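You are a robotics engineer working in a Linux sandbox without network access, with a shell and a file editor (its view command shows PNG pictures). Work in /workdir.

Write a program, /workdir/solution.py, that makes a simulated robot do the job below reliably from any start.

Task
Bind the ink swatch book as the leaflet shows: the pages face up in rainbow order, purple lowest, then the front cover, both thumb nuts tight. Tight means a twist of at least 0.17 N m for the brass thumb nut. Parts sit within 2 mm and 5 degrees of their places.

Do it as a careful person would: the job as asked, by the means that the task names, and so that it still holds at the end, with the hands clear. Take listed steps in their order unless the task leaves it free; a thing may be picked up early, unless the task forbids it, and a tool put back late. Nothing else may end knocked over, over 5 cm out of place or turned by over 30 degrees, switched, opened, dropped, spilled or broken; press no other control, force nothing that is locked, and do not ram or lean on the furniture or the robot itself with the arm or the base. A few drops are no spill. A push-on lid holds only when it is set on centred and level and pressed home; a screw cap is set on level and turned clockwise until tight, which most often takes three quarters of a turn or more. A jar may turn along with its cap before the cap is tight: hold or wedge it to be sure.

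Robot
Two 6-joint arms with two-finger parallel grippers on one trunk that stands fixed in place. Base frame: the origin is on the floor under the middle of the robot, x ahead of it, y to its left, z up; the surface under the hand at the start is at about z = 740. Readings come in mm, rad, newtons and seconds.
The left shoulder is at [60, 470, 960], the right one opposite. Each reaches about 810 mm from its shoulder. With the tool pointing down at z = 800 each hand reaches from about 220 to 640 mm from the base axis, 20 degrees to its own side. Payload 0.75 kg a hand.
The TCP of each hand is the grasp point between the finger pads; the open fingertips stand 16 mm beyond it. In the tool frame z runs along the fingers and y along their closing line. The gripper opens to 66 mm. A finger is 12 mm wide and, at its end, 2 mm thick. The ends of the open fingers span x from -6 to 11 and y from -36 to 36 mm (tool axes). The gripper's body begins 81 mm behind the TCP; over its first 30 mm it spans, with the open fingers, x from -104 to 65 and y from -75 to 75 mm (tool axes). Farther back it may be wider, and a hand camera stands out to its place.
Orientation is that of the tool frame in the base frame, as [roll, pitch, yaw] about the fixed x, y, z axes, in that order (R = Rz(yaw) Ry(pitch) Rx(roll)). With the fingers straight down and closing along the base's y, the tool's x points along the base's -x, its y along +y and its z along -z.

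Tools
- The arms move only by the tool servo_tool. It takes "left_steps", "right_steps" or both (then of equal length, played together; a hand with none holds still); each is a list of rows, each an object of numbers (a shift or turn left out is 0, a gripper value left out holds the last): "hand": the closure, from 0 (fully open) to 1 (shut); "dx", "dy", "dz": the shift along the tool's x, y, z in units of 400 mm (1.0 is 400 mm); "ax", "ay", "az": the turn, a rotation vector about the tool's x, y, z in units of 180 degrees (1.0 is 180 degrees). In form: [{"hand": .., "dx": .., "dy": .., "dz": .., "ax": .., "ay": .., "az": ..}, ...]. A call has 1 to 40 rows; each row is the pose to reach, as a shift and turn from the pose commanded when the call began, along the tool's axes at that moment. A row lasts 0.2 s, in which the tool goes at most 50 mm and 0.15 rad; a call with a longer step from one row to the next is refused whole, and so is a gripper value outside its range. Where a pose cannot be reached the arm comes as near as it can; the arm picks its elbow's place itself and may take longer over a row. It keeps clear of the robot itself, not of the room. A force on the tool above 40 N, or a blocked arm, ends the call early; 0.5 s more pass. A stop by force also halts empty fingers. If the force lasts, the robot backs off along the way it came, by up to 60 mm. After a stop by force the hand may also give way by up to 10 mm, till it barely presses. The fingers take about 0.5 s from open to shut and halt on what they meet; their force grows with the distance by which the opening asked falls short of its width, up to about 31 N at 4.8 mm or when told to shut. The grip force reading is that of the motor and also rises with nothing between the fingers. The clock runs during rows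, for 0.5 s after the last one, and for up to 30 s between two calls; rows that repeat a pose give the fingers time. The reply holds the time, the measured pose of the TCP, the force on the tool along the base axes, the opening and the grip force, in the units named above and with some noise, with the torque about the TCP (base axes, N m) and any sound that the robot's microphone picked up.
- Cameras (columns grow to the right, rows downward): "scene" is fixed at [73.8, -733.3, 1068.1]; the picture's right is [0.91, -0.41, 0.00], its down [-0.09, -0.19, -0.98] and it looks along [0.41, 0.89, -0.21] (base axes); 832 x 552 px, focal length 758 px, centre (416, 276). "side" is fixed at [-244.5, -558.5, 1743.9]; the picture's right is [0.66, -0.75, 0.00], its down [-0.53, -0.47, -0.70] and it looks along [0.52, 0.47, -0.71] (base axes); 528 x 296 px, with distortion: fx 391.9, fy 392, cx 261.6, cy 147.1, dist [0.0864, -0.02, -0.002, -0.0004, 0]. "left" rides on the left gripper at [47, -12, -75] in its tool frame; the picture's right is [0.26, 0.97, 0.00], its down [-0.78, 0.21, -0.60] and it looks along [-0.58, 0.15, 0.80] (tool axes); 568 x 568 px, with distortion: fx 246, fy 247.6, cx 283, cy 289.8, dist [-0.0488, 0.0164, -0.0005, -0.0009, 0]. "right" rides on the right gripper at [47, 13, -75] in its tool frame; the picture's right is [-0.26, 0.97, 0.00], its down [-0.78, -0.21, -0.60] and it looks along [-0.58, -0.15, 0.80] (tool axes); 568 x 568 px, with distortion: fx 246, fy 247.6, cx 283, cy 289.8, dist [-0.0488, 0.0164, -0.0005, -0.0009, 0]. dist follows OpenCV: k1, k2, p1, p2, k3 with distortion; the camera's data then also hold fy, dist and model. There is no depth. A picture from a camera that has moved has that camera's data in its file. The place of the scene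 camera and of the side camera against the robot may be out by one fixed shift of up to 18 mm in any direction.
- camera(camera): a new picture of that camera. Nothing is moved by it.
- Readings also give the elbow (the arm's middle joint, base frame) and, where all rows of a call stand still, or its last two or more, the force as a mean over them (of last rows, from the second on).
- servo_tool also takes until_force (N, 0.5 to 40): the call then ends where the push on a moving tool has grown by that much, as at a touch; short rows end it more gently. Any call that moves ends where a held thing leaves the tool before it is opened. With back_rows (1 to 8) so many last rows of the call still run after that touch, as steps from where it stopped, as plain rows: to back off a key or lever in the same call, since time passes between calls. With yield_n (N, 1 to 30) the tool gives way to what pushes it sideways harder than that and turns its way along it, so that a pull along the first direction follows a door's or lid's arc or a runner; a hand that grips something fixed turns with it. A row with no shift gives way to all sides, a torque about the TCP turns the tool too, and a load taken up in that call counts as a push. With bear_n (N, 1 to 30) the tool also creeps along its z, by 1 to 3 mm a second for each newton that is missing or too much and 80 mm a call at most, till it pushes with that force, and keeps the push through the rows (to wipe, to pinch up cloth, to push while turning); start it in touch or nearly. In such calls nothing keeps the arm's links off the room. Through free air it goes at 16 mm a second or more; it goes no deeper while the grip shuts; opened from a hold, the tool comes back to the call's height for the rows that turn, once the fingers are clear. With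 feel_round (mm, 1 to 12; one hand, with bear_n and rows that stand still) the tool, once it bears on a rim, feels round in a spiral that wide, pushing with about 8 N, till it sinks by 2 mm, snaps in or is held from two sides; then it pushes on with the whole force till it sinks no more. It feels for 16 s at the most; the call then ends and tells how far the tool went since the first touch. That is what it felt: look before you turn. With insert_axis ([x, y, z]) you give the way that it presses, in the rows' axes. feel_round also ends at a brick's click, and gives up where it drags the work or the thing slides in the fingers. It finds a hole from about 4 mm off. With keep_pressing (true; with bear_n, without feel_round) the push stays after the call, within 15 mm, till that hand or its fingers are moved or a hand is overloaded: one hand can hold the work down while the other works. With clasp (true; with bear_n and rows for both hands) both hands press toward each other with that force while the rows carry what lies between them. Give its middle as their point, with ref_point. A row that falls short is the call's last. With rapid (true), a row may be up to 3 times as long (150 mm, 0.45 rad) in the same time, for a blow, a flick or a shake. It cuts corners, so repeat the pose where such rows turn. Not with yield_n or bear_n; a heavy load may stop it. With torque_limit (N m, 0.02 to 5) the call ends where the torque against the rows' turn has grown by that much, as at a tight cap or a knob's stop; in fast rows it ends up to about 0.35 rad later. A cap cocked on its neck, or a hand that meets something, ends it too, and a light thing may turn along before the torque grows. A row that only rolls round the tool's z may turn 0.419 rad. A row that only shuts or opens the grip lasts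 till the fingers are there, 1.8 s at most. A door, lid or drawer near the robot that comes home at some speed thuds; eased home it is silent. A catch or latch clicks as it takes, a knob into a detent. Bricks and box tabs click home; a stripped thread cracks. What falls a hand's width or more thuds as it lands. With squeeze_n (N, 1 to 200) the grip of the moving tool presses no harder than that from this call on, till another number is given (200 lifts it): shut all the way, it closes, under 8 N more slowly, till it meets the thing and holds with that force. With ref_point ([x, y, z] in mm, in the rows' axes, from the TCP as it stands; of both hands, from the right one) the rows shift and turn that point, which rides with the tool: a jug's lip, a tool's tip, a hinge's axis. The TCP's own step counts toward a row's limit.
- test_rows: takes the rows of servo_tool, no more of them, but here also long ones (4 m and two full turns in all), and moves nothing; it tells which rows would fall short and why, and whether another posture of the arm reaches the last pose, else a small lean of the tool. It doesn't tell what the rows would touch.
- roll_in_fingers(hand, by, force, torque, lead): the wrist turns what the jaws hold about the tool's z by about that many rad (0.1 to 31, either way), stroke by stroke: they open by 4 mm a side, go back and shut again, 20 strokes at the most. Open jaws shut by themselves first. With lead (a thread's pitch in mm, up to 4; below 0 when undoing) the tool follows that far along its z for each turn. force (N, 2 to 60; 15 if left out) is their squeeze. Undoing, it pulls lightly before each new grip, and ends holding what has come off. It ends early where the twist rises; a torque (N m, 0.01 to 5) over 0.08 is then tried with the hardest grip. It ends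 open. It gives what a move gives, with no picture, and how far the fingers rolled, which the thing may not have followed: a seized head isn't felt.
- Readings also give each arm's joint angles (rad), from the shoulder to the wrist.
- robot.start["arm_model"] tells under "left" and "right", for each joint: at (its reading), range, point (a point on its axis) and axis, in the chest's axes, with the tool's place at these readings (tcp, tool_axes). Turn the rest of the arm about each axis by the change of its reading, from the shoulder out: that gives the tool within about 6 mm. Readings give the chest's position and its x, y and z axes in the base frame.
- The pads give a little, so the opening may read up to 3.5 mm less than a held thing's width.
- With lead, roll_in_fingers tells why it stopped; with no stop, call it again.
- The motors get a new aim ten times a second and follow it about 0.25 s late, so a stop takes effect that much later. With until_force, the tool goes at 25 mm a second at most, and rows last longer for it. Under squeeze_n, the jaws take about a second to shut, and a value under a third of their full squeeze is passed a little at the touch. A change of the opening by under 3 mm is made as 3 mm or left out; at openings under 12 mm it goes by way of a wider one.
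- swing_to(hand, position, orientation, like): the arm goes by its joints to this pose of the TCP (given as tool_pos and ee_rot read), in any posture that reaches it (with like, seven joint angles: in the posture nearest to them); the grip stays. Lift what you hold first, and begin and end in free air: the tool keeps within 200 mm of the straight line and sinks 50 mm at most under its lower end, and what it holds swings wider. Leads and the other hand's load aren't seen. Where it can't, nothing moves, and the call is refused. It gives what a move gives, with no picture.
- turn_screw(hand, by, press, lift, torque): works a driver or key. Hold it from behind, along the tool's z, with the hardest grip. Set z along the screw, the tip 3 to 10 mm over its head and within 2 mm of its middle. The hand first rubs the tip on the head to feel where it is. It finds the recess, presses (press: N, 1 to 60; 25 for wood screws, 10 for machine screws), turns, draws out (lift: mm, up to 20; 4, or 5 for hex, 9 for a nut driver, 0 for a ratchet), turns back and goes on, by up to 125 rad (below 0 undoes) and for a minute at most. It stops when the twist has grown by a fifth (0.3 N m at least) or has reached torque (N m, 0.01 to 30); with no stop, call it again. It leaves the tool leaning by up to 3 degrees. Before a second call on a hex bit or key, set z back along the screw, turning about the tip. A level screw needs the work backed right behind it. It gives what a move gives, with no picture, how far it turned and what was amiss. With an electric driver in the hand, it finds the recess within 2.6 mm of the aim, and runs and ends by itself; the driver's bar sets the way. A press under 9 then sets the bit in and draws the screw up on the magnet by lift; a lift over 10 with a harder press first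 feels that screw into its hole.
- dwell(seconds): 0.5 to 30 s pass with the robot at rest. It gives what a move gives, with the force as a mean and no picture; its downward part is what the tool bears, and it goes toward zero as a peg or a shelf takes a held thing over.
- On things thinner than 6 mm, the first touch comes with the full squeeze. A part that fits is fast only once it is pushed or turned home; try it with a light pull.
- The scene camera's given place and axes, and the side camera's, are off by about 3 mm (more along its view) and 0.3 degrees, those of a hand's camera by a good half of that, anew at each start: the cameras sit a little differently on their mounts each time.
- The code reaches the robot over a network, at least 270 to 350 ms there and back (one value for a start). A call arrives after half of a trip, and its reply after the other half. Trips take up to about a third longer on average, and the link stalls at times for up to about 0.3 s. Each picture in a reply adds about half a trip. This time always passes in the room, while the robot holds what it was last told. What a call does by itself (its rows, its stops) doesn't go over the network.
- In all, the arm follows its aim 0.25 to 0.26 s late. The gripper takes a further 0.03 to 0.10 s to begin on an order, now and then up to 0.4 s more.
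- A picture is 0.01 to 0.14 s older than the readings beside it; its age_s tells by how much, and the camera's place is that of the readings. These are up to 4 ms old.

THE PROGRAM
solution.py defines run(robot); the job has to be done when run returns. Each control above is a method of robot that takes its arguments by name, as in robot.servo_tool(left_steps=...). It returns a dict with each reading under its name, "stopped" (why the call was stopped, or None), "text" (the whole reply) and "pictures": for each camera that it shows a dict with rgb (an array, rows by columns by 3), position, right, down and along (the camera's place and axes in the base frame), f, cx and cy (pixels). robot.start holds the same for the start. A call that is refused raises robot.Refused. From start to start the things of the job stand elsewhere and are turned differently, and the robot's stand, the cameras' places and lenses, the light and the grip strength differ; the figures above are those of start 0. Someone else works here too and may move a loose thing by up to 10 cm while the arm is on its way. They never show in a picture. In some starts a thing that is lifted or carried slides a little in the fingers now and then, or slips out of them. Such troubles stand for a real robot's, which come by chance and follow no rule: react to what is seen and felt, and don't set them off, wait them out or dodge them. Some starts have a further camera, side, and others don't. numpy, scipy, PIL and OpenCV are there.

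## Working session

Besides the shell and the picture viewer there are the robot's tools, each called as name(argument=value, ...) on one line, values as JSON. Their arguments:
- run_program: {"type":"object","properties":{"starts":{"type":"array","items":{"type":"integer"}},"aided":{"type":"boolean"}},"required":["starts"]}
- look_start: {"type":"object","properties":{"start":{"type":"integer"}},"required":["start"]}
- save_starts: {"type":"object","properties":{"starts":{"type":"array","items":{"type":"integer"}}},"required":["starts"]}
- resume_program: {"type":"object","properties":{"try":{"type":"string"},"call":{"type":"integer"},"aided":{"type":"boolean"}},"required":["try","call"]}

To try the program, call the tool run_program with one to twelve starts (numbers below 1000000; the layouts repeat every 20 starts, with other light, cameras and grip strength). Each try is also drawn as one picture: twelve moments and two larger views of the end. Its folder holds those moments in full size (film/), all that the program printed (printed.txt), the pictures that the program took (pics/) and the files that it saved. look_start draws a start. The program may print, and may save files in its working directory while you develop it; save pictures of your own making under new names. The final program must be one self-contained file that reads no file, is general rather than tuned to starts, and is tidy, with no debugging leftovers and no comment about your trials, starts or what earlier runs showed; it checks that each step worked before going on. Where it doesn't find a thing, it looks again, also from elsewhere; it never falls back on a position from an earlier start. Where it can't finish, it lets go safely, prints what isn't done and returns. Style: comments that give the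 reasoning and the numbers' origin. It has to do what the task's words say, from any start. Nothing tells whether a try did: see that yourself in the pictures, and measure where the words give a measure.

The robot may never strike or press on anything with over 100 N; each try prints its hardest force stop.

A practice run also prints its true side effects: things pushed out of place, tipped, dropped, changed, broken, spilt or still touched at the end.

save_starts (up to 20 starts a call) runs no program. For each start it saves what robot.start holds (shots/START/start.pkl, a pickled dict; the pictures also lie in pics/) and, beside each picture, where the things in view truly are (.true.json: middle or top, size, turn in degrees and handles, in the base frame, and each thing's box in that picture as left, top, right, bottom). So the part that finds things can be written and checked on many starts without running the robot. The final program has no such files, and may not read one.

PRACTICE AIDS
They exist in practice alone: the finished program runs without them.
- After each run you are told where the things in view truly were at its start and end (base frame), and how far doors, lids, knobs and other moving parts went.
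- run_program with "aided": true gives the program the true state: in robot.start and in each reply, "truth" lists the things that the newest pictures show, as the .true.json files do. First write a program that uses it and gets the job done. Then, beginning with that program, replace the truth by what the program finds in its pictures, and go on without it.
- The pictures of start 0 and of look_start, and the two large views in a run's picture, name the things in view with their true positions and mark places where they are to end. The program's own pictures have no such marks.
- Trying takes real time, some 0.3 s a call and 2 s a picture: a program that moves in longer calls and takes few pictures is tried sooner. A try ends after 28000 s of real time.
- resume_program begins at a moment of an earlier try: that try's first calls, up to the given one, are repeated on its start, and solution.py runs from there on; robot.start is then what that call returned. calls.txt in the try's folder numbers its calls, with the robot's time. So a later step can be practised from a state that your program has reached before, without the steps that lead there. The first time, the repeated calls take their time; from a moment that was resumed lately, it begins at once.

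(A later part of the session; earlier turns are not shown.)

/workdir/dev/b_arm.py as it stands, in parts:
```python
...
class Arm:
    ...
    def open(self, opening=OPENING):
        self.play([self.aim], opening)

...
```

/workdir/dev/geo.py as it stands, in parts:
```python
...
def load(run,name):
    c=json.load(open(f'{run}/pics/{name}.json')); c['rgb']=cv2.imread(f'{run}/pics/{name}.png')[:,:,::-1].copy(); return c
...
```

View /workdir/tmp/a.png

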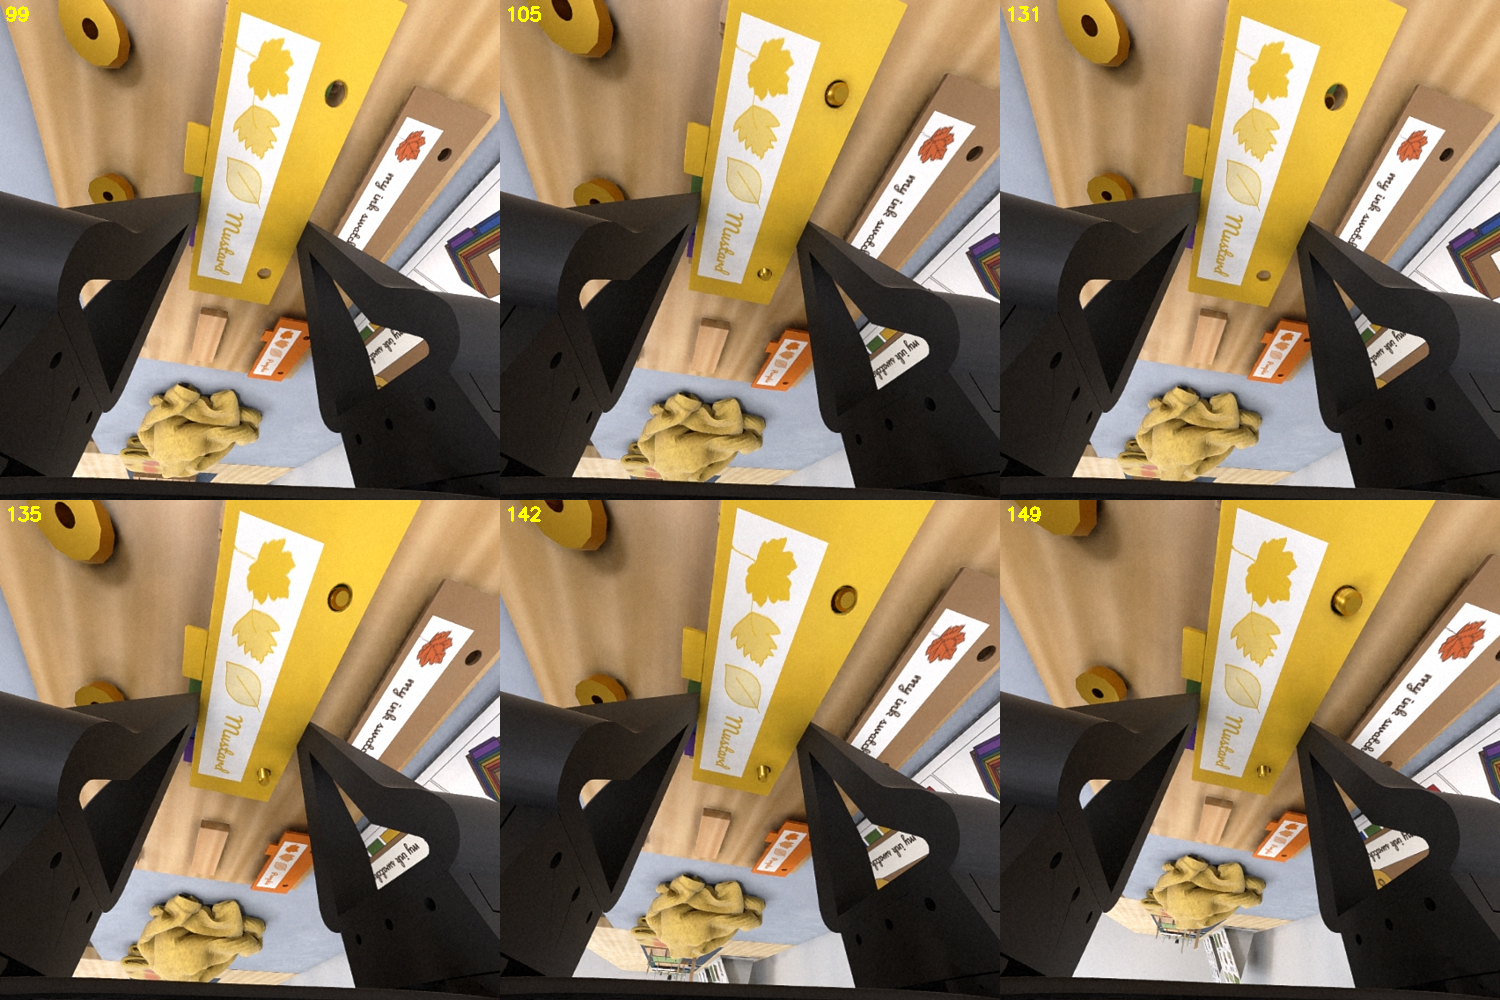

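```bash
cd /workdir && grep -n "roll_in" dev/*.py runs/*/calls.txt | head; cat dev/e5.py; sed -n '/FASTEN/,$p' runs/008_start1/dbg.txt | cut -c1-230 | head -120
```

```text
dev/e5.py:36:                r=L.call('roll_in_fingers',hand='left',by=6.28,force=15,torque=0.25,lead=1.0); print([l for l in r['text'].split(chr(10)) if not l.startswith(('left_','right_','chest','time_s'))]); show(L,goal@inv(H),'rolled')
runs/006_start1/calls.txt:68:68 85.5 s roll_in_fingers
runs/006_start1/calls.txt:72:72 90.2 s roll_in_fingers
runs/006_start1/calls.txt:76:76 95.0 s roll_in_fingers
runs/006_start1/calls.txt:80:80 99.7 s roll_in_fingers
runs/006_start1/calls.txt:150:150 184.9 s roll_in_fingers
runs/006_start1/calls.txt:154:154 189.7 s roll_in_fingers
runs/007_start1/calls.txt:57:57 94.5 s roll_in_fingers
runs/007_start1/calls.txt:61:61 126.3 s roll_in_fingers
runs/007_start1/calls.txt:65:65 154.9 s roll_in_fingers
def nut_edges(): return np.vstack([ring((0,0,0),12.25,ANY,36),ring((0,0,0),2.9,DARK,12)])
def trim(arm,H,goal,pts,tol=0.35,tries=12):
    qc=arm.kin.ik(arm.cmd,arm.q)
    def err(q): return (apply(arm.true(arm.kin.fk(q))@H,pts)-apply(goal,pts))[:,:2].ravel()
    for k in range(tries):
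        e=err(arm.q); print('  trim',e)
        if np.abs(e).max()<tol and k: return
        J=np.stack([(err(arm.q+d)-e)/1e-3 for d in np.eye(6)[3:]*1e-3],1)
        qc[3:]-=(0.7 if k else 1)*np.linalg.lstsq(J,e,rcond=1e-3)[0]
        arm.shake(qc,np.array([0,0,0,1,1,0])*0.02)
def run(robot):
    log=Log(); L=Arm(robot,'left',log); R=Arm(robot,'right',log); B=pose((420,135,763)); names=list(LAY)
    S=(1e3,)*3+(.01,.01,.001)
    try:
        R.go(pose((330,-300,1020),down(np.pi)))
        G=pose((0,0,7),down(np.pi/2))
        L.shift=np.array([-.3,-5,-3]); L.skew=rot(np.radians([2.7,-3.5,-3.1])); L.go(pose((400,170,840),down(np.pi/2))); locate(L,B,names,True)
        for n,(y,off) in enumerate(((175,0),(95,1.0))):
            log.tag=f'nut{n} pick'; P=pose((332,y,764)); T=P@G
            L.go(raised(T,80),raised(T,35)); L.settle(raised(T,35),tries=2); p=locate(L,B,names); p=locate(L,B,names)
            C,i=fit(p,inv(L.camera(p))@P,nut_edges(),(10,6,3,2,2),S); print('nut',(L.camera(p)@C)[:3,3],i['inl'].sum())
            L.go(raised(T,8),step=10); L.nudge(T); L.wait(); show(L,T,'down'); L.look()
            L.play([L.cmd]*3,hand=1,squeeze_n=15); show(L,T,'shut'); L.look()
            L.go(raised(T,90),step=20); L.wait(); p=L.look(); show(L,T,'up')
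            C,i=fit(p,inv(L.mount)@inv(G),nut_edges(),(12,8,5,3,2,2),S); H=L.mount@C; D=G@H; print('held',D[:3,3],np.degrees(rotvec(D)),i['inl'].sum(),i['seen'].sum())
            log.tag=f'nut{n} set'; goal=pose((434+off,y,813))
            L.go(raised(goal,25)@inv(H)); L.settle(raised(goal,20)@inv(H),tries=2); locate(L,B,names);robot.camera(camera='scene')
            L.go(raised(goal,10)@inv(H),step=10); L.nudge(raised(goal,3)@inv(H)); show(L,goal@inv(H))
            locate(L,B,names); lag=L.kin.ik(L.cmd,L.q)-L.q; trim(L,H,goal,[(0,0,-14)]); locate(L,B,names); show(L,goal@inv(H),'ready')
            qc=L.kin.ik(L.cmd,L.q); print('lag',lag*1e3,(qc-L.q)*1e3); qc[3:5]=(L.q+lag)[3:5]; L.play([L.kin.fk(qc)]); show(L,goal@inv(H),'lag')
            for k in range(10):
                L.play([raised(L.cmd,-2)]); r=L.wait(); p=L.look(); show(L,goal@inv(H),'dz')
                if r['left_ft_force'][2]>5: break
            robot.camera(camera='scene')
            for k in range(4 if n==0 else 2):
                r=L.call('roll_in_fingers',hand='left',by=6.28,force=15,torque=0.25,lead=1.0); print([l for l in r['text'].split(chr(10)) if not l.startswith(('left_','right_','chest','time_s'))]); show(L,goal@inv(H),'rolled')
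                L.cmd=L.read.copy(); p=locate(L,B,names); robot.camera(camera='scene')
                N=L.true()@H; C,i=fit(p,inv(L.camera(p))@pose((434,y,N[2,3])),nut_edges(),(10,6,3,2,2),S); print('nut',(L.camera(p)@C)[:3,3],i['inl'].sum())
            L.play([L.cmd]*2,hand=0); L.go(raised(goal,50)@inv(H),step=15); L.wait(); L.look()
    finally: pickle.dump(list(log),open('log.pkl','wb'))
[ 392.4] FASTEN [14. 40.  0.] [442.37 178.62 804.93]
[ 397.5]    #202 picture left
[ 397.5]   nut_on None
[ 401.3]    #205 picture left
[ 401.3]     saw cover(0.88,[-0.3  0.2  0.6]) | marks 16
[ 401.3]   nuts [array([341.04,  98.94, 769.31]), array([340.97, 178.59, 770.52])]
[ 407.4]   approach left [341.32 178.23 801.52] x 1 miss [-0.26  0.64  0.71  0.11 -0.23  0.12] lag [-1.75 10.77  9.28  0.38 -7.43 -2.28] #207 F [0.3, -0.1, 1.8] M [0.11, 0.03, -0.01] w 66.0 g 0.0
[ 408.8]    #209 picture left
[ 408.8]     saw  | marks 16
[ 412.6]   approach left [341.39 177.71 778.82] x 1 miss [ 0.45 -0.14  0.22  0.06 -0.17 -0.1 ] lag [-2.61 10.95 10.02  4.53 -7.03 -4.41] #210 F [0.9, 0.2, 2.0] M [0.06, 0.07, 0.02] w 66.0 g 0.1
[ 414.1]   lower 4.2 went [-0.37 -0.1  -4.2  -0.11 -0.05 -0.11] #211 F [-0.2, -1.7, 1.7] M [0.07, 0.08, -0.05] w 66.0 g 0.1
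[ 418.3]   shut went [-0.95  0.4  -1.39 -0.16  0.33  0.17] #212 F [0.0, -1.0, 6.4] M [0.08, 0.03, 0.0] w 24.4 g 9.2
[ 421.7]    #215 picture left
[ 421.7]     saw  | marks 16
[ 421.7]   held [342.72 175.88 836.86] yaw 133.8 tilt [-0.27  0.03] slip [-0.11  0.02  2.97  0.06 -0.77  0.  ]
[ 427.6]   approach left [442.68 178.44 833.93] x 1 miss [-1.4  -0.36 -1.7   0.13  0.2  -0.13] lag [-4.89  8.43  8.18  4.18 -6.73 -4.26] #217 F [0.7, -0.5, 0.2] M [0.04, 0.09, 0.0] w 24.4 g 10.2
[ 429.0]    #219 picture left
[ 429.0]     saw  | marks 16
[ 429.0]   held [440.87 178.23 827.52] yaw 142.7 tilt [0.6  0.48] slip [-0.14  0.23 -0.26 -0.2  -0.39 -0.  ]
[ 439.3]   approach left [442.69 178.74 825.69] x 3 miss [ 0.03  0.23 -0.07 -0.16  0.04  0.13] lag [-2.73 10.55  3.42 -2.8  -2.27  0.72] #222 F [0.3, -0.1, 0.4] M [0.05, 0.06, 0.0] w 24.4 g 9.8
[ 441.1]   lower 9.4 went [ 0.57 -0.17 -8.43 -0.13  0.1   0.03] #223 F [-0.1, 0.3, 6.7] M [0.1, 0.08, 0.02] w 24.4 g 9.8
[ 442.5]    #225 picture left
[ 442.5]     saw  | marks 16
[ 442.5]   held [443.2  178.61 812.56] yaw 143.0 tilt [0.22 1.03] slip [-0.19 -0.08 -0.23  0.13 -1.   -0.  ]
[ 444.3]   open went [-0.33 -0.38 -0.75 -0.13  0.11 -0.12] #226 F [0.3, -0.5, 2.2] M [0.1, 0.06, -0.02] w 40.4 g 0.1
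[ 444.3] FASTEN [14. 40.  0.] [442.4  178.63 804.89]
[ 447.7]    #229 picture left
[ 447.7]   nut_on 6.171823285684468
[ 455.3]   approach left [442.8  178.32 829.89] x 1 miss [ 0.77 -0.22  0.89  0.17 -0.28 -0.06] lag [-4.36 11.02  5.97  3.35 -3.18 -2.77] #231 F [1.9, 0.0, 1.5] M [0.05, 0.07, -0.04] w 40.4 g 0.1
[ 471.6]   approach left [442.8  178.32 814.89] x 5 miss [ 0.14  0.66 -0.47  0.    0.33  0.28] lag [-2.65  9.31  6.   -0.73 -5.71 -3.47] #236 F [0.0, -0.5, 1.3] M [0.07, 0.07, 0.03] w 40.4 g 0.1
[ 474.1]   shut went [-0.23 -0.3  -0.73 -0.13  0.02 -0.41] #237 F [-1.9, 1.8, 1.1] M [0.0, -0.1, 0.0] w 23.6 g 9.4
[ 480.4]   stroke None [443.45 179.97 812.85] q-aim [-1.77 -4.54 -6.89  3.28  6.24  5.37] #239 F [1.4, -0.8, 5.4] M [0.07, 0.04, 0.02] w 22.8 g 9.9
[ 481.6]   open went [-0.37 -0.53 -0.28  0.11 -0.05 -0.28] #240 F [1.4, 0.4, 0.8] M [0.03, 0.04, -0.03] w 39.6 g 0.0
[ 488.1]   approach left [442.8  178.32 814.89] x 1 miss [-0.41 -0.15  0.79 -0.21 -0.14 -0.23] lag [-2.76 13.76  0.78 -2.53 -0.84  1.45] #242 F [0.2, 0.1, 1.5] M [0.07, 0.08, 0.0] w 39.6 g 0.1
[ 490.5]   shut went [-0.5   0.37 -1.78  0.01  0.34 -0.13] #243 F [0.0, 1.1, 3.0] M [0.05, 0.04, 0.05] w 24.0 g 10.3
[ 496.8]   stroke None [443.28 180.07 813.17] q-aim [-0.95 -9.06 -2.75  3.17  4.33  6.27] #245 F [-0.5, 0.2, 2.7] M [0.05, 0.02, 0.05] w 23.6 g 9.8
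[ 498.1]   open went [ 0.01  0.18 -0.38  0.04 -0.06 -0.35] #246 F [-0.8, 1.6, 0.5] M [0.01, 0.08, 0.04] w 39.6 g 0.1
[ 507.8]   approach left [442.8  178.32 814.89] x 2 miss [ 0.39 -0.01  0.26 -0.23  0.01  0.17] lag [-3.62 10.42  7.06 -1.07 -5.16 -2.26] #249 F [1.5, -0.8, 1.4] M [0.06, 0.06, -0.04] w 39.6 g 0.1
[ 510.2]   shut went [-0.13  0.12 -1.95 -0.12  0.14 -0.13] #250 F [0.6, -0.1, 7.1] M [0.06, 0.1, 0.02] w 24.4 g 10.1
[ 516.4]   stroke None [443.32 179.51 812.48] q-aim [ 0.21 -7.03 -3.91  3.48 -1.36  8.98] #252 F [1.7, -1.9, 4.6] M [0.05, -0.01, -0.02] w 24.4 g 9.6
[ 517.7]   open went [-0.53 -0.16 -0.16 -0.16  0.14 -0.52] #253 F [-1.5, 1.7, 0.9] M [-0.03, -0.11, 0.02] w 40.4 g 0.0
[ 533.9]   approach left [442.8  178.32 814.89] x 4 miss [ 0.13 -0.37 -0.08 -0.05 -0.14 -0.23] lag [-4.11 12.13  3.61  0.76 -0.84 -1.3 ] #258 F [0.2, -0.3, 1.4] M [0.07, 0.06, -0.04] w 40.4 g 0.1
[ 536.5]   shut went [-0.82  0.57 -2.59 -0.07  0.34 -0.14] #259 F [-0.4, 0.2, 4.0] M [0.01, 0.04, 0.02] w 22.8 g 9.7
[ 542.8]   stroke None [442.93 180.1  811.81] q-aim [-0.87 -6.06 -2.81  4.65 -0.11  4.84] #261 F [0.7, -0.9, 2.5] M [0.06, 0.01, 0.03] w 22.8 g 9.9
[ 544.0]   open went [ 0.1   0.29 -0.09 -0.01 -0.03 -0.29] #262 F [0.6, 0.9, 0.4] M [0.01, 0.01, -0.02] w 39.6 g 0.1
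[ 550.5]   approach left [442.8  178.32 814.89] x 1 miss [ 0.05  0.45 -0.76  0.05  0.29  0.17] lag [-2.32  8.77  6.9  -2.01 -5.42 -1.  ] #264 F [-0.2, -0.2, 1.4] M [0.09, 0.07, 0.02] w 39.6 g 0.1
[ 552.9]   shut went [ 0.16  0.01 -1.64 -0.2   0.05 -0.02] #265 F [0.4, -0.2, 3.9] M [0.03, -0.07, 0.04] w 24.0 g 9.9
[ 559.2]   stroke None [443.04 179.04 811.44] q-aim [-0.14 -1.11 -7.73  4.98  2.51  8.36] #267 F [0.9, -0.4, 2.9] M [0.04, -0.01, -0.03] w 24.0 g 9.5
[ 560.5]   open went [ 0.03  0.38 -0.17  0.12 -0.04 -0.34] #268 F [0.1, 1.0, 0.2] M [-0.04, -0.08, 0.06] w 40.0 g 0.1
[ 570.2]   approach left [442.8  178.32 814.89] x 2 miss [-0.52 -0.26  0.33  0.18 -0.06 -0.17] lag [-3.93  8.52  9.68 -1.73 -8.74 -0.84] #271 F [0.8, -0.3, 1.9] M [0.05, 0.05, -0.01] w 40.0 g 0.0
[ 572.6]   shut went [-0.11  0.88 -2.1  -0.04 -0.02 -0.09] #272 F [0.8, -1.7, 5.4] M [0.04, 0.09, -0.04] w 24.0 g 9.5
[ 578.9]   stroke None [442.63 179.63 812.36] q-aim [ 1.1  -5.48 -5.4   4.38  3.56  5.96] #274 F [0.9, -0.9, 3.1] M [0.05, 0.02, 0.05] w 24.0 g 9.9
[ 580.2]   open went [ 0.    0.3  -0.2   0.02  0.02 -0.29] #275 F [-0.3, -0.2, 0.3] M [0.0, 0.09, 0.02] w 40.0 g 0.0
[ 586.7]   approach left [442.8  178.32 814.89] x 1 miss [-0.11  0.55  0.1  -0.22 -0.14 -0.07] lag [-2.46 12.35  2.87 -3.71 -1.56  2.95] #277 F [0.8, -0.5, 1.3] M [0.07, 0.09, 0.01] w 40.0 g 0.0
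[ 589.1]   shut went [ 0.1   0.78 -2.07  0.    0.33 -0.02] #278 F [0.2, -0.5, 3.0] M [0.01, 0.06, 0.0] w 22.8 g 9.7
[ 595.3]   stroke None [442.65 179.25 812.23] q-aim [ 0.04 -6.97 -2.51  6.87  0.45  7.44] #280 F [0.2, 0.8, 3.1] M [0.02, -0.05, 0.05] w 22.8 g 10.1
[ 596.6]   open went [ 0.13  0.3  -0.18  0.15  0.01 -0.28] #281 F [-0.3, -0.1, 0.8] M [0.0, -0.01, 0.03] w 39.6 g 0.0
[ 609.5]   approach left [442.8  178.32 814.89] x 3 miss [ 0.26 -0.37  0.35  0.09 -0.15  0.06] lag [-3.16  9.55  6.27  0.35 -5.73 -0.68] #285 F [0.2, -0.8, 0.8] M [0.08, 0.08, 0.0] w 39.6 g 0.1
[ 611.9]   shut went [-0.16  0.26 -1.89 -0.25  0.25  0.09] #286 F [0.8, -0.9, 6.3] M [0.01, 0.1, 0.0] w 24.0 g 9.9
[ 618.2]   stroke None [443.02 179.37 812.82] q-aim [-0.65 -5.13 -6.35  4.79  5.02  7.74] #288 F [-0.1, -0.7, 3.2] M [0.07, 0.05, -0.02] w 24.0 g 9.9
[ 619.4]   open went [ 0.01  0.31 -0.2   0.03  0.02 -0.46] #289 F [0.4, 0.1, 1.1] M [0.03, 0.06, 0.0] w 40.0 g 0.0
[ 635.7]   approach left [442.8  178.32 814.89] x 4 miss [-0.24  0.18 -1.21  0.09  0.1  -0.01] lag [-2.76  6.91  8.17 -2.58 -8.8  -0.45] #294 F [-0.6, 0.2, 0.7] M [0.05, 0.05, -0.03] w 40.0 g 0.0
[ 638.1]   shut went [-0.21  0.7  -2.12 -0.04  0.06 -0.14] #295 F [-0.2, 0.1, 1.7] M [-0.04, -0.02, 0.02] w 24.0 g 10.1
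[ 644.4]   stroke None [442.55 179.64 811.14] q-aim [-0.04 -0.63 -5.21  5.47  3.96  2.32] #297 F [0.6, 1.1, 0.2] M [0.04, -0.08, 0.05] w 24.0 g 9.9
[ 645.6]   open went [ 0.49 -0.12  0.12 -0.05 -0.09 -0.11] #298 F [0.5, -0.4, 1.4] M [0.06, 0.07, -0.04] w 40.0 g 0.1
[ 658.6]   approach left [442.8  178.32 814.89] x 3 miss [-0.53  0.24  0.24  0.14 -0.1  -0.12] lag [-2.91  9.33  7.43  0.13 -4.42  0.04] #302 F [0.0, -1.0, 1.1] M [0.05, 0.07, -0.05] w 40.0 g 0.1
[ 661.0]   shut went [-0.17  0.36 -1.49 -0.29  0.2   0.15] #303 F [0.6, -0.2, 5.7] M [0.03, 0.16, 0.02] w 22.8 g 9.8
[ 667.3]   stroke None [442.73 180.14 813.06] q-aim [-0.92 -8.25 -2.2   2.5   0.16  6.18] #305 F [-2.0, 1.9, 0.4] M [0.01, -0.07, 0.0] w 22.8 g 10.4
[ 668.5]   open went [-1.29 -0.05 -1.07  0.05  0.28 -0.53] #306 F [-2.7, 1.0, 0.6] M [-0.04, -0.07, -0.02] w 39.6 g 0.1
[ 675.0]   approach left [442.8  178.32 814.89] x 1 miss [-0.4  -0.08  0.23 -0.15  0.17  0.17] lag [-1.89 10.09  6.88 -4.43 -5.4   0.46] #308 F [0.3, -1.4, 1.1] M [0.04, 0.06, -0.02] w 39.6 g 0.1
[ 677.3]   shut went [-0.7   0.42 -2.54 -0.01  0.17 -0.03] #309 F [0.9, -1.7, 4.6] M [0.03, 0.07, 0.02] w 24.0 g 9.5
[ 683.6]   stroke None [443.1  180.3  811.92] q-aim [-0.72 -5.01 -4.73  1.68  2.66  9.8 ] #311 F [2.4, -1.1, 3.9] M [0.07, 0.01, 0.0] w 24.0 g 9.6
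[ 684.8]   open went [-1.09  0.25 -0.06  0.04  0.24 -0.63] #312 F [-2.9, 2.3, 0.5] M [-0.01, -0.09, -0.02] w 39.6 g 0.1
[ 691.3]   approach left [442.8  178.32 814.89] x 1 miss [-0.26  0.06  0.61  0.02 -0.06 -0.11] lag [-2.5  12.23  5.28 -3.3  -5.31  1.28] #314 F [0.5, -0.8, 1.4] M [0.05, 0.09, -0.02] w 39.6 g 0.0
[ 693.7]   shut went [ 0.39  0.42 -2.03 -0.05  0.12  0.15] #315 F [-1.3, 1.4, 6.3] M [0.03, 0.01, -0.02] w 24.0 g 10.0
[ 700.0]   stroke None [442.93 179.13 812.96] q-aim [ 0.13 -8.82 -4.05  5.89  2.58  6.56] #317 F [-2.2, 1.1, 1.7] M [-0.04, -0.07, 0.02] w 24.0 g 10.3
[ 701.3]   open went [-0.17  0.28 -0.67  0.11 -0.04 -0.29] #318 F [0.6, 0.5, 0.8] M [0.06, 0.08, 0.03] w 40.0 g 0.1
[ 707.7]   approach left [442.8  178.32 814.89] x 1 miss [ 0.05 -0.14 -0.59  0.06 -0.02 -0.06] lag [-3.11 10.66  5.94 -2.14 -4.67  1.21] #320 F [0.8, -0.9, 1.5] M [0.07, 0.07, 0.0] w 40.0 g 0.0
[ 710.2]   shut went [-0.12  0.21 -1.73 -0.1   0.08  0.21] #321 F [-1.2, 0.5, 4.0] M [0.07, -0.06, 0.02] w 22.8 g 10.1
[ 716.4]   stroke None [442.94 179.65 812.05] q-aim [-0.28 -5.47 -4.47  5.18  1.75  8.19] #323 F [0.8, -0.4, 1.4] M [0.02, -0.07, 0.06] w 22.8 g 9.6
[ 717.6]   open went [ 0.13  0.38 -0.17  0.12 -0.04 -0.28] #324 F [-0.8, -0.1, 0.7] M [-0.05, 0.0, 0.03] w 39.6 g 0.1
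[ 724.1]   approach left [442.8  178.32 814.89] x 1 miss [ 0.42 -0.12  0.09 -0.08  0.    0.28] lag [-2.3  10.11  7.29 -3.48 -4.64 -2.28] #326 F [1.0, 0.5, 1.1] M [0.08, 0.06, -0.03] w 39.6 g 0.1
[ 726.4]   shut went [-0.58  1.01 -2.11  0.11  0.13 -0.03] #327 F [1.6, -0.9, 4.1] M [-0.02, 0.11, 0.02] w 24.0 g 9.8
[ 734.9]   stroke None [449.83 191.63 811.98] q-aim [-23.32  -4.53  -5.72 -11.72   9.01   8.3 ] #329 F [3.7, 6.8, 5.4] M [0.08, 0.1, 0.07] w 9.2 g 12.3
[ 736.1]   open went [ -6.65 -10.93   0.05  -0.78  -0.    -1.22] #330 F [-0.9, 0.3, 1.0] M [-0.01, -0.04, 0.02] w 40.0 g 0.1
[ 745.8]   approach left [442.8  178.32 814.89] x 2 miss [ 0.03 -0.42 -0.42 -0.03  0.05  0.05] lag [-3.16 10.76  5.41 -1.29 -2.93 -3.04] #333 F [0.7, -0.4, 1.5] M [0.08, 0.05, -0.03] w 40.0 g 0.1
[ 748.2]   shut went [-1.19  0.59 -2.41  0.04  0.46 -0.14] #334 F [-0.2, -0.7, 4.6] M [0.04, 0.05, -0.01] w 24.4 g 9.6
[ 752.2]    #335 servo_tool stopped in row 11 (left hand): the torque grew by the amount asked; the commanded pose is now the measured one ['stopped in row 11 (left hand): the torque grew by the amount asked; the commanded pose is
[ 752.2]   stroke stopped in row 11 (left hand): the torque grew by the amount asked; the commanded pose is now the measured one [441.37 181.57 811.98] q-aim [0. 0. 0. 0. 0. 0.] #335 F [-3.5, 2.1, -1.0] M [0.01, -0.06, -0.06] w 22
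[ 753.6]   open went [-0.4  -0.04 -0.47  0.02 -0.13  0.66] #336 F [-1.6, 1.2, -0.4] M [-0.02, -0.11, -0.01] w 40.4 g 0.1
[ 756.8]    #339 picture left
[ 756.8]   nut_on 0.15074812178238517
[ 756.8] FASTEN [ 14. -40.   0.] [442.75  98.63 804.89]
[ 760.7]    #342 picture left
[ 760.7]   nut_on None
[ 764.6]    #345 picture left
[ 764.6]     saw  | marks 16
[ 764.6]   nuts [array([340.99,  98.21, 768.82])]
[ 770.3]   approach left [341.3   97.81 799.82] x 1 miss [ 4.31 -0.6   1.05  0.28 -0.91  0.61] lag [ -3.27   7.33  16.07  17.9   -4.56 -24.89] #347 F [1.1, -0.4, 0.7] M [0.09, 0.01, 0.01] w 40.4 g 0.1
[ 771.6]    #349 picture left
[ 771.6]     saw  | marks 16
[ 775.5]   approach left [341.44  97.61 779.39] x 1 miss [-0.25  0.6   0.82 -0.1  -0.11 -0.1 ] lag [ -3.08  12.03  10.31  18.4   -0.88 -23.28] #350 F [-0.5, -0.4, 1.4] M [0.1, 0.03, 0.01] w 40.4 g 0.1
[ 777.0]   lower 4.8 went [-0.14  0.25 -5.31 -0.02  0.03 -0.05] #351 F [1.0, -1.0, 1.6] M [0.1, 0.04, -0.02] w 40.4 g 0.1
[ 779.4]   shut went [-0.01  0.52 -1.19 -0.05  0.38  0.01] #352 F [0.0, 1.0, 6.2] M [0.03, -0.04, -0.04] w 24.0 g 10.1
[ 782.8]    #355 picture left
[ 782.8]     saw  | marks 16
[ 782.8]   held [345.18  96.62 832.81] yaw 127.7 tilt [0.65 0.03] slip [-0.92  0.08  2.48  0.09 -0.77 -0.  ]
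[ 788.7]   approach left [442.46  99.01 834.41] x 1 miss [-1.22 -0.59 -0.99 -0.54  0.56 -0.25] lag [ -0.31  11.98   6.78   3.6    2.04 -10.87] #357 F [0.7, -0.4, 1.4] M [0.06, 0.06, -0.01] w 24.0 g 10.2
[ 790.0]    #359 picture left
[ 790.0]     saw  | marks 16
[ 790.0]   held [441.2   98.46 829.1 ] yaw 135.8 tilt [-0.09  1.35] slip [ 0.31 -0.04  0.61  0.22 -0.77  0.  ]
[ 797.2]   approach left [442.6   98.79 825.3 ] x 2 miss [ 0.1   0.13 -0.01  0.12  0.11 -0.02] lag [ -1.17   8.52  12.9    9.3   -5.02 -17.  ] #361 F [0.5, -0.6, 0.5] M [0.08, 0.01, -0.01] w 24.0 g 9.9
[ 799.6]   lower 9.5 went [-0.48  0.58 -7.83  0.03  0.15 -0.19] #362 F [-3.7, 3.1, 5.2] M [-0.02, -0.03, -0.03] w 24.0 g 9.3
[ 800.9]    #364 picture left
[ 800.9]     saw  | marks 16
[ 800.9]   held [442.56  99.06 813.54] yaw 135.7 tilt [0.62 1.07] slip [-0.21  0.04 -0.    0.17 -1.    0.  ]
[ 802.7]   open went [-0.07  0.01 -2.22  0.13  0.15  0.35] #365 F [-0.9, 0.4, 1.8] M [0.04, 0.0, -0.04] w 39.6 g 0.0
[ 802.7] FASTEN [ 14. -40.   0.] [442.75  98.63 804.89]
[ 805.9]    #368 picture left
[ 805.9]   nut_on 6.404172715559639
```

```bash
cd /workdir && grep -n -i -B1 -A2 "roll\|turn\|twist" runs/007_start1/printed.txt | cut -c1-420 | head -60; sed -n 50,70p runs/007_start1/calls.txt; python3 - <<'E'
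import pickle
L=pickle.load(open('runs/007_start1/log.pkl','rb'))
for x in L:
    s=str(x)
    if 'roll_in' in s[:200]: print(s[:1800]); print()
E
```

```text
26-dz       err [ 0.93  0.08 -6.8 ] [-0.67 -0.2   0.12] F [-0.3, 0.2, 9.1] w 24.4 g 13.2
27:['fingers rolled: 6.283', 'strokes: 4']
28:rolled   err [ 0.89 -1.63 -2.09] [0.19 0.56 1.44] F [0.9, -1.5, 0.1] w 38.0 g 0.0
29-loc 523 537 [ 0.25 -4.34 -2.69] [ 2.99 -3.68 -3.17]
30-nut [434.74 175.17 805.9 ] 42
31:['fingers rolled: 6.283', 'strokes: 4']
32:rolled   err [ 2.27 -0.28 -0.62] [0.69 0.67 2.99] F [-0.7, 0.3, 0.0] w 37.6 g 0.0
33-loc 526 547 [ 0.38 -4.51 -2.8 ] [ 3.01 -3.71 -3.13]
34-nut [434.81 175.09 804.95] 42
35:['fingers rolled: 2.112', 'strokes: 3', 'stopped: the grip shut on nothing']
36:rolled   err [ 5.2  -0.45  1.57] [ 0.75  0.39 42.46] F [1.3, -0.8, -0.4] w 0.0 g 25.3
37-loc 346 381 [ 0.63 -4.02 -3.  ] [ 3.05 -3.75 -3.16]
38-nut [434.29 174.79 803.38] 18
39:['fingers rolled: 0.0', 'strokes: 0', 'stopped: the jaws are shut, and hold nothing']
40:rolled   err [ 5.25 -0.06  0.97] [ 0.77  0.34 42.43] F [-1.0, 0.7, 0.3] w 0.0 g 25.7
41-loc 342 393 [ 0.56 -4.05 -2.9 ] [ 3.07 -3.72 -3.15]
42-nut [434.23 174.8  803.63] 21
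--
59-dz       err [0.56 0.28 2.72] [-0.53 -0.31 -0.11] F [1.5, -1.9, 9.9] w 24.0 g 16.1
60:['fingers rolled: 1.745', 'strokes: 2', 'stopped: the grip shut on nothing']
61:rolled   err [1.68 1.06 3.11] [-0.27  0.27 80.38] F [-0.6, 0.0, 0.5] w 0.0 g 8.0
62-loc 329 405 [ 0.14 -4.98 -3.53] [ 2.93 -4.2  -2.57]
63-nut [430.26  93.29 828.49] 5
64:['fingers rolled: 0.0', 'strokes: 0', 'stopped: the jaws are shut, and hold nothing']
65:rolled   err [2.13 1.36 2.76] [ 0.13  0.21 80.37] F [-0.4, 0.0, -0.1] w 0.0 g 7.9
66-loc 320 365 [ 0.09 -5.19 -3.68] [ 2.98 -4.32 -2.52]
67-nut [417.92  89.74 855.84] 6
50 60.9 s servo_tool
51 62.2 s dwell
52 62.6 s camera
53 63.9 s servo_tool
54 65.2 s dwell
55 65.6 s camera
56 66.1 s camera
57 94.5 s roll_in_fingers
58 95.8 s dwell
59 96.2 s camera
60 96.7 s camera
61 126.3 s roll_in_fingers
62 127.7 s dwell
63 128.0 s camera
64 128.6 s camera
65 154.9 s roll_in_fingers
66 156.2 s dwell
67 156.6 s camera
68 157.1 s camera
69 159.6 s roll_in_fingers
70 161.0 s dwell
{'name': 'roll_in_fingers', 'side': 'left', 'k': {'hand': 'left', 'by': 6.28, 'force': 15, 'torque': 0.25, 'lead': 1.0}, 'r': {'stopped': None, 'text': 'time_s: 94.5\nleft_tool_pos: [434.6, 176.7, 820.8]\nleft_ee_rot: [-3.065, 0.046, 1.653]\nleft_ft_force: [0.9, -1.5, 0.1]\nleft_mean force: [0.67, -0.99, 0.61]\nleft_moment: [0.1, 0.04, -0.02]\nleft_gripper_width: 38.0\nleft_grip_force: 0.0\nleft_joint angles: [0.63, 0.616, 0.0, 1.482, 0.094, 1.075, -0.909]\nleft_elbow: [238.9, 339.1, 1170.1]\nright_tool_pos: [328.9, -300.9, 1020.4]\nright_ee_rot: [3.133, 0.0, 3.14]\nright_ft_force: [-0.6, 0.3, -0.9]\nright_mean force: [-0.1, 0.34, -0.07]\nright_moment: [-0.01, -0.01, 0.02]\nright_gripper_width: 66.0\nright_grip_force: 0.0\nright_joint angles: [0.557, -0.129, 0.0, 1.85, 0.007, 1.415, 0.557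]\nright_elbow: [77.0, -459.1, 1264.8]\nchest position: [0.0, -0.1, 959.9]\nchest axes: [[1.0, 0.0, 0.0], [0.0, 1.0, 0.0], [0.0, 0.0, 1.0]]\nfingers rolled: 6.283\nstrokes: 4', 'time_s': 94.5, 'left_tool_pos': [434.6, 176.7, 820.8], 'left_ee_rot': [-3.065, 0.046, 1.653], 'left_ft_force': [0.9, -1.5, 0.1], 'left_mean force': [0.67, -0.99, 0.61], 'left_moment': [0.1, 0.04, -0.02], 'left_gripper_width': 38.0, 'left_grip_force': 0.0, 'left_joint angles': [0.63, 0.616, 0.0, 1.482, 0.094, 1.075, -0.909], 'left_elbow': [238.9, 339.1, 1170.1], 'right_tool_pos': [328.9, -300.9, 1020.4], 'right_ee_rot': [3.133, 0.0, 3.14], 'right_ft_force': [-0.6, 0.3, -0.9], 'right_mean force': [-0.1, 0.34, -0.07], 'right_moment': [-0.01, -0.01, 0.02], 'right_gripper_width': 66.0, 'right_grip_force': 0.0, 'right_joint angles': [0.557, -0.129, 0.0, 1.85, 0.007, 1.415, 0.557], 'right_elbow': [77.0, -459.1, 1264.8], 'chest position': [0.0, -0.1, 959.9], 'chest axes': [[1.0, 0.0, 0.0], [0.0, 1.0, 0.0], [0.0, 0.0, 1.

{'name': 'roll_in_fingers', 'side': 'left', 'k': {'hand': 'left', 'by': 6.28, 'force': 15, 'torque': 0.25, 'lead': 1.0}, 'r': {'stopped': None, 'text': 'time_s: 126.3\nleft_tool_pos: [435.8, 178.1, 822.4]\nleft_ee_rot: [-3.061, 0.035, 1.679]\nleft_ft_force: [-0.7, 0.3, 0.0]\nleft_mean force: [-0.7, 0.58, 0.4]\nleft_moment: [0.02, 0.09, 0.01]\nleft_gripper_width: 37.6\nleft_grip_force: 0.0\nleft_joint angles: [0.628, 0.618, 0.0, 1.471, 0.089, 1.091, -0.88]\nleft_elbow: [239.7, 339.0, 1169.9]\nright_tool_pos: [328.9, -300.9, 1020.7]\nright_ee_rot: [3.133, 0.002, 3.14]\nright_ft_force: [-0.5, 0.4, 0.3]\nright_mean force: [0.0, -0.12, 0.08]\nright_moment: [0.02, -0.02, -0.01]\nright_gripper_width: 66.0\nright_grip_force: 0.0\nright_joint angles: [0.557, -0.131, 0.0, 1.85, 0.007, 1.415, 0.557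]\nright_elbow: [77.0, -459.1, 1264.8]\nchest position: [0.0, -0.1, 959.9]\nchest axes: [[1.0, 0.0, 0.0], [0.0, 1.0, 0.0], [0.0, 0.0, 1.0]]\nfingers rolled: 6.283\nstrokes: 4', 'time_s': 126.3, 'left_tool_pos': [435.8, 178.1, 822.4], 'left_ee_rot': [-3.061, 0.035, 1.679], 'left_ft_force': [-0.7, 0.3, 0.0], 'left_mean force': [-0.7, 0.58, 0.4], 'left_moment': [0.02, 0.09, 0.01], 'left_gripper_width': 37.6, 'left_grip_force': 0.0, 'left_joint angles': [0.628, 0.618, 0.0, 1.471, 0.089, 1.091, -0.88], 'left_elbow': [239.7, 339.0, 1169.9], 'right_tool_pos': [328.9, -300.9, 1020.7], 'right_ee_rot': [3.133, 0.002, 3.14], 'right_ft_force': [-0.5, 0.4, 0.3], 'right_mean force': [0.0, -0.12, 0.08], 'right_moment': [0.02, -0.02, -0.01], 'right_gripper_width': 66.0, 'right_grip_force': 0.0, 'right_joint angles': [0.557, -0.131, 0.0, 1.85, 0.007, 1.415, 0.557], 'right_elbow': [77.0, -459.1, 1264.8], 'chest position': [0.0, -0.1, 959.9], 'chest axes': [[1.0, 0.0, 0.0], [0.0, 1.0, 0.0], [0.0, 0.0, 1.0]

{'name': 'roll_in_fingers', 'side': 'left', 'k': {'hand': 'left', 'by': 6.28, 'force': 15, 'torque': 0.25, 'lead': 1.0}, 'r': {'stopped': 'the grip shut on nothing', 'text': 'time_s: 154.9\nleft_tool_pos: [438.6, 178.1, 824.7]\nleft_ee_rot: [-3.056, -0.021, 2.365]\nleft_ft_force: [1.3, -0.8, -0.4]\nleft_mean force: [0.93, -0.72, 0.57]\nleft_moment: [0.06, 0.02, -0.01]\nleft_gripper_width: 0.0\nleft_grip_force: 25.3\nleft_joint angles: [0.623, 0.618, 0.0, 1.463, 0.091, 1.098, -0.195]\nleft_elbow: [241.0, 339.8, 1170.1]\nright_tool_pos: [328.8, -300.9, 1020.8]\nright_ee_rot: [3.133, 0.002, 3.14]\nright_ft_force: [-0.3, 0.0, 0.4]\nright_mean force: [0.0, -0.06, 0.14]\nright_moment: [-0.04, -0.02, 0.0]\nright_gripper_width: 66.0\nright_grip_force: 0.0\nright_joint angles: [0.557, -0.131, 0.0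, 1.85, 0.007, 1.415, 0.557]\nright_elbow: [77.0, -459.1, 1264.8]\nchest position: [0.0, -0.1, 959.9]\nchest axes: [[1.0, 0.0, 0.0], [0.0, 1.0, 0.0], [0.0, 0.0, 1.0]]\nfingers rolled: 2.112\nstrokes: 3\nstopped: the grip shut on nothing', 'time_s': 154.9, 'left_tool_pos': [438.6, 178.1, 824.7], 'left_ee_rot': [-3.056, -0.021, 2.365], 'left_ft_force': [1.3, -0.8, -0.4], 'left_mean force': [0.93, -0.72, 0.57], 'left_moment': [0.06, 0.02, -0.01], 'left_gripper_width': 0.0, 'left_grip_force': 25.3, 'left_joint angles': [0.623, 0.618, 0.0, 1.463, 0.091, 1.098, -0.195], 'left_elbow': [241.0, 339.8, 1170.1], 'right_tool_pos': [328.8, -300.9, 1020.8], 'right_ee_rot': [3.133, 0.002, 3.14], 'right_ft_force': [-0.3, 0.0, 0.4], 'right_mean force': [0.0, -0.06, 0.14], 'right_moment': [-0.04, -0.02, 0.0], 'right_gripper_width': 66.0, 'right_grip_force': 0.0, 'right_joint angles': [0.557, -0.131, 0.0, 1.85, 0.007, 1.415, 0.557], 'right_elbow': [77.0, -459.1, 1264.8], 'chest position': [0.0, -0.1, 959.9

{'name': 'roll_in_fingers', 'side': 'left', 'k': {'hand': 'left', 'by': 6.28, 'force': 15, 'torque': 0.25, 'lead': 1.0}, 'r': {'stopped': 'the jaws are shut, and hold nothing', 'text': 'time_s: 159.6\nleft_tool_pos: [438.4, 178.0, 824.3]\nleft_ee_rot: [-3.056, -0.021, 2.365]\nleft_ft_force: [-1.0, 0.7, 0.3]\nleft_mean force: [-0.62, 0.62, 0.19]\nleft_moment: [0.05, 0.0, -0.03]\nleft_gripper_width: 0.0\nleft_grip_force: 25.7\nleft_joint angles: [0.623, 0.618, 0.0, 1.463, 0.091, 1.096, -0.195]\nleft_elbow: [241.0, 339.8, 1170.1]\nright_tool_pos: [328.8, -300.9, 1020.8]\nright_ee_rot: [3.133, 0.002, 3.14]\nright_ft_force: [0.9, -0.2, -0.7]\nright_mean force: [-0.13, 0.01, -0.11]\nright_moment: [-0.02, -0.01, 0.01]\nright_gripper_width: 66.0\nright_grip_force: 0.0\nright_joint angles: [0.557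, -0.131, 0.0, 1.85, 0.007, 1.415, 0.557]\nright_elbow: [77.0, -459.1, 1264.8]\nchest position: [0.0, -0.1, 959.9]\nchest axes: [[1.0, 0.0, 0.0], [0.0, 1.0, 0.0], [0.0, 0.0, 1.0]]\nfingers rolled: 0.0\nstrokes: 0\nstopped: the jaws are shut, and hold nothing', 'time_s': 159.6, 'left_tool_pos': [438.4, 178.0, 824.3], 'left_ee_rot': [-3.056, -0.021, 2.365], 'left_ft_force': [-1.0, 0.7, 0.3], 'left_mean force': [-0.62, 0.62, 0.19], 'left_moment': [0.05, 0.0, -0.03], 'left_gripper_width': 0.0, 'left_grip_force': 25.7, 'left_joint angles': [0.623, 0.618, 0.0, 1.463, 0.091, 1.096, -0.195], 'left_elbow': [241.0, 339.8, 1170.1], 'right_tool_pos': [328.8, -300.9, 1020.8], 'right_ee_rot': [3.133, 0.002, 3.14], 'right_ft_force': [0.9, -0.2, -0.7], 'right_mean force': [-0.13, 0.01, -0.11], 'right_moment': [-0.02, -0.01, 0.01], 'right_gripper_width': 66.0, 'right_grip_force': 0.0, 'right_joint angles': [0.557, -0.131, 0.0, 1.85, 0.007, 1.415, 0.557], 'right_elbow': [77.0, -459.1, 1264.8], 'chest posi

{'name': 'roll_in_fingers', 'side': 'left', 'k': {'hand': 'left', 'by': 6.28, 'force': 15, 'torque': 0.25, 'lead': 1.0}, 'r': {'stopped': 'the grip shut on nothing', 'text': 'time_s: 232.6\nleft_tool_pos: [437.3, 99.2, 822.2]\nleft_ee_rot: [-3.077, -0.068, 3.016]\nleft_ft_force: [-0.6, 0.0, 0.5]\nleft_mean force: [-0.54, 0.39, 0.26]\nleft_moment: [-0.02, -0.04, 0.01]\nleft_gripper_width: 0.0\nleft_grip_force: 8.0\nleft_joint angles: [0.742, 0.78, 0.0, 1.166, 0.098, 1.216, 0.581]\nleft_elbow: [246.8, 299.0, 1130.9]\nright_tool_pos: [328.8, -300.9, 1020.9]\nright_ee_rot: [3.133, 0.002, 3.14]\nright_ft_force: [-0.5, -0.1, -0.4]\nright_mean force: [0.01, 0.19, -0.1]\nright_moment: [0.0, 0.03, 0.0]\nright_gripper_width: 66.0\nright_grip_force: 0.1\nright_joint angles: [0.557, -0.131, 0.0, 1.85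, 0.007, 1.415, 0.557]\nright_elbow: [76.9, -459.9, 1265.0]\nchest position: [0.0, -0.1, 959.9]\nchest axes: [[1.0, 0.0, 0.0], [0.0, 1.0, 0.0], [0.0, 0.0, 1.0]]\nfingers rolled: 1.745\nstrokes: 2\nstopped: the grip shut on nothing', 'time_s': 232.6, 'left_tool_pos': [437.3, 99.2, 822.2], 'left_ee_rot': [-3.077, -0.068, 3.016], 'left_ft_force': [-0.6, 0.0, 0.5], 'left_mean force': [-0.54, 0.39, 0.26], 'left_moment': [-0.02, -0.04, 0.01], 'left_gripper_width': 0.0, 'left_grip_force': 8.0, 'left_joint angles': [0.742, 0.78, 0.0, 1.166, 0.098, 1.216, 0.581], 'left_elbow': [246.8, 299.0, 1130.9], 'right_tool_pos': [328.8, -300.9, 1020.9], 'right_ee_rot': [3.133, 0.002, 3.14], 'right_ft_force': [-0.5, -0.1, -0.4], 'right_mean force': [0.01, 0.19, -0.1], 'right_moment': [0.0, 0.03, 0.0], 'right_gripper_width': 66.0, 'right_grip_force': 0.1, 'right_joint angles': [0.557, -0.131, 0.0, 1.85, 0.007, 1.415, 0.557], 'right_elbow': [76.9, -459.9, 1265.0], 'chest position': [0.0, -0.1, 959.9], 'chest 

{'name': 'roll_in_fingers', 'side': 'left', 'k': {'hand': 'left', 'by': 6.28, 'force': 15, 'torque': 0.25, 'lead': 1.0}, 'r': {'stopped': 'the jaws are shut, and hold nothing', 'text': 'time_s: 237.4\nleft_tool_pos: [437.3, 99.4, 821.9]\nleft_ee_rot: [-3.079, -0.07, 3.016]\nleft_ft_force: [-0.4, 0.0, -0.1]\nleft_mean force: [-0.39, -0.03, 0.14]\nleft_moment: [-0.03, 0.0, 0.0]\nleft_gripper_width: 0.0\nleft_grip_force: 7.9\nleft_joint angles: [0.742, 0.782, 0.0, 1.166, 0.098, 1.216, 0.581]\nleft_elbow: [246.8, 299.0, 1130.9]\nright_tool_pos: [328.8, -300.9, 1020.9]\nright_ee_rot: [3.133, 0.002, 3.141]\nright_ft_force: [-0.1, 0.1, 0.1]\nright_mean force: [-0.14, 0.07, -0.05]\nright_moment: [-0.01, 0.02, 0.01]\nright_gripper_width: 66.0\nright_grip_force: 0.0\nright_joint angles: [0.557, -0.131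, 0.0, 1.85, 0.007, 1.415, 0.557]\nright_elbow: [76.9, -459.9, 1265.0]\nchest position: [0.0, -0.1, 959.9]\nchest axes: [[1.0, 0.0, 0.0], [0.0, 1.0, 0.0], [0.0, 0.0, 1.0]]\nfingers rolled: 0.0\nstrokes: 0\nstopped: the jaws are shut, and hold nothing', 'time_s': 237.4, 'left_tool_pos': [437.3, 99.4, 821.9], 'left_ee_rot': [-3.079, -0.07, 3.016], 'left_ft_force': [-0.4, 0.0, -0.1], 'left_mean force': [-0.39, -0.03, 0.14], 'left_moment': [-0.03, 0.0, 0.0], 'left_gripper_width': 0.0, 'left_grip_force': 7.9, 'left_joint angles': [0.742, 0.782, 0.0, 1.166, 0.098, 1.216, 0.581], 'left_elbow': [246.8, 299.0, 1130.9], 'right_tool_pos': [328.8, -300.9, 1020.9], 'right_ee_rot': [3.133, 0.002, 3.141], 'right_ft_force': [-0.1, 0.1, 0.1], 'right_mean force': [-0.14, 0.07, -0.05], 'right_moment': [-0.01, 0.02, 0.01], 'right_gripper_width': 66.0, 'right_grip_force': 0.0, 'right_joint angles': [0.557, -0.131, 0.0, 1.85, 0.007, 1.415, 0.557], 'right_elbow': [76.9, -459.9, 1265.0], 'chest position': [
```

```bash
cd /workdir && cat shots/7/pics/000_scene.true.json 2>/dev/null | head -c 3500; ls shots/7 shots/7/pics; ls shots
```

```text
{"time_s": 0.0, "things": [{"name": "purple swatch page", "centre": [516.0, -105.0, 761.0], "size": [126.0, 56.0, 3.0], "yaw": -90.0, "tilt": 0, "foot_top_z": [760.0, 763.0], "box": [411, 317, 468, 338]}, {"name": "blue swatch page", "centre": [604.0, 275.0, 761.0], "size": [126.0, 56.0, 3.0], "yaw": -90.0, "tilt": 0, "foot_top_z": [760.0, 763.0], "box": [224, 365, 306, 397]}, {"name": "green swatch page", "centre": [428.0, -105.0, 761.0], "size": [126.0, 56.0, 3.0], "yaw": -90.0, "tilt": 0, "foot_top_z": [760.0, 763.0], "box": [456, 323, 509, 345]}, {"name": "yellow swatch page", "centre": [428.0, 275.0, 761.0], "size": [126.0, 56.0, 3.0], "yaw": -90.0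, "tilt": 0, "foot_top_z": [760.0, 763.0], "box": [330, 383, 409, 420]}, {"name": "orange swatch page", "centre": [604.0, -105.0, 761.0], "size": [126.0, 56.0, 3.0], "yaw": -90.0, "tilt": 0, "foot_top_z": [760.0, 763.0], "box": [368, 312, 423, 331]}, {"name": "red swatch page", "centre": [516.0, 275.0, 761.0], "size": [126.0, 56.0, 3.0], "yaw": -90.0, "tilt": 0, "foot_top_z": [760.0, 763.0], "box": [274, 373, 356, 409]}, {"name": "front cover", "centre": [612.0, 85.0, 761.0], "size": [126.0, 48.0, 3.0], "yaw": -90.0, "tilt": 0, "foot_top_z": [760.0, 763.0], "box": [304, 335, 370, 359]}, {"name": "brass thumb nut", "centre": [412.0, 139.0, 757.0], "size": [25.0, 25.0, 14.0], "yaw": 38.0, "tilt": 0, "foot_top_z": [750.0, 764.0], "box": [422, 370, 439, 383]}, {"name": "brass thumb nut", "centre": [421.0, 57.0, 757.0], "size": [25.0, 25.0, 14.0], "yaw": 71.0, "tilt": 0, "foot_top_z": [750.0, 764.0], "box": [442, 355, 457, 367]}, {"name": "back cover with posts", "centre": [520.0, 85.0, 780.0], "size": [126.0, 48.0, 37.0], "yaw": -90.0, "tilt": 0, "foot_top_z": [762.0, 799.0], "box": [353, 325, 417, 365]}, {"name": "swatch book board", "centre": [520.0, 85.0, 753.0], "size": [540.0, 270.0, 25.0], "yaw": -90.0, "tilt": 0, "foot_top_z": [740.0, 765.0], "box": [203, 319, 524, 442]}, {"name": "leaf-stamped t-shirt", "centre": [548.0, -356.0, 770.0], "corners": [[446.0, -357.0, 788.0], [545.0, -454.0, 756.0], [663.0, -383.0, 742.0], [581.0, -257.0, 745.0]], "top_z": 834.0, "own_corners": [[567.0, -307.0, 742.0], [562.0, -373.0, 741.0], [565.0, -440.0, 741.0], [509.0, -293.0, 741.0]], "lies_open": 0.21, "neck": [537.0, -409.0, 767.0], "box": [429, 264, 526, 320]}]}shots/7:
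pics
start.pkl

shots/7/pics:
000_left.json
000_left.png
000_left.true.json
000_right.json
000_right.png
000_right.true.json
000_scene.json
000_scene.png
000_scene.true.json
000_side.json
000_side.png
000_side.true.json
0
1
10
11
12
13
14
15
16
17
18
19
2
3
4
5
6
7
8
9
```

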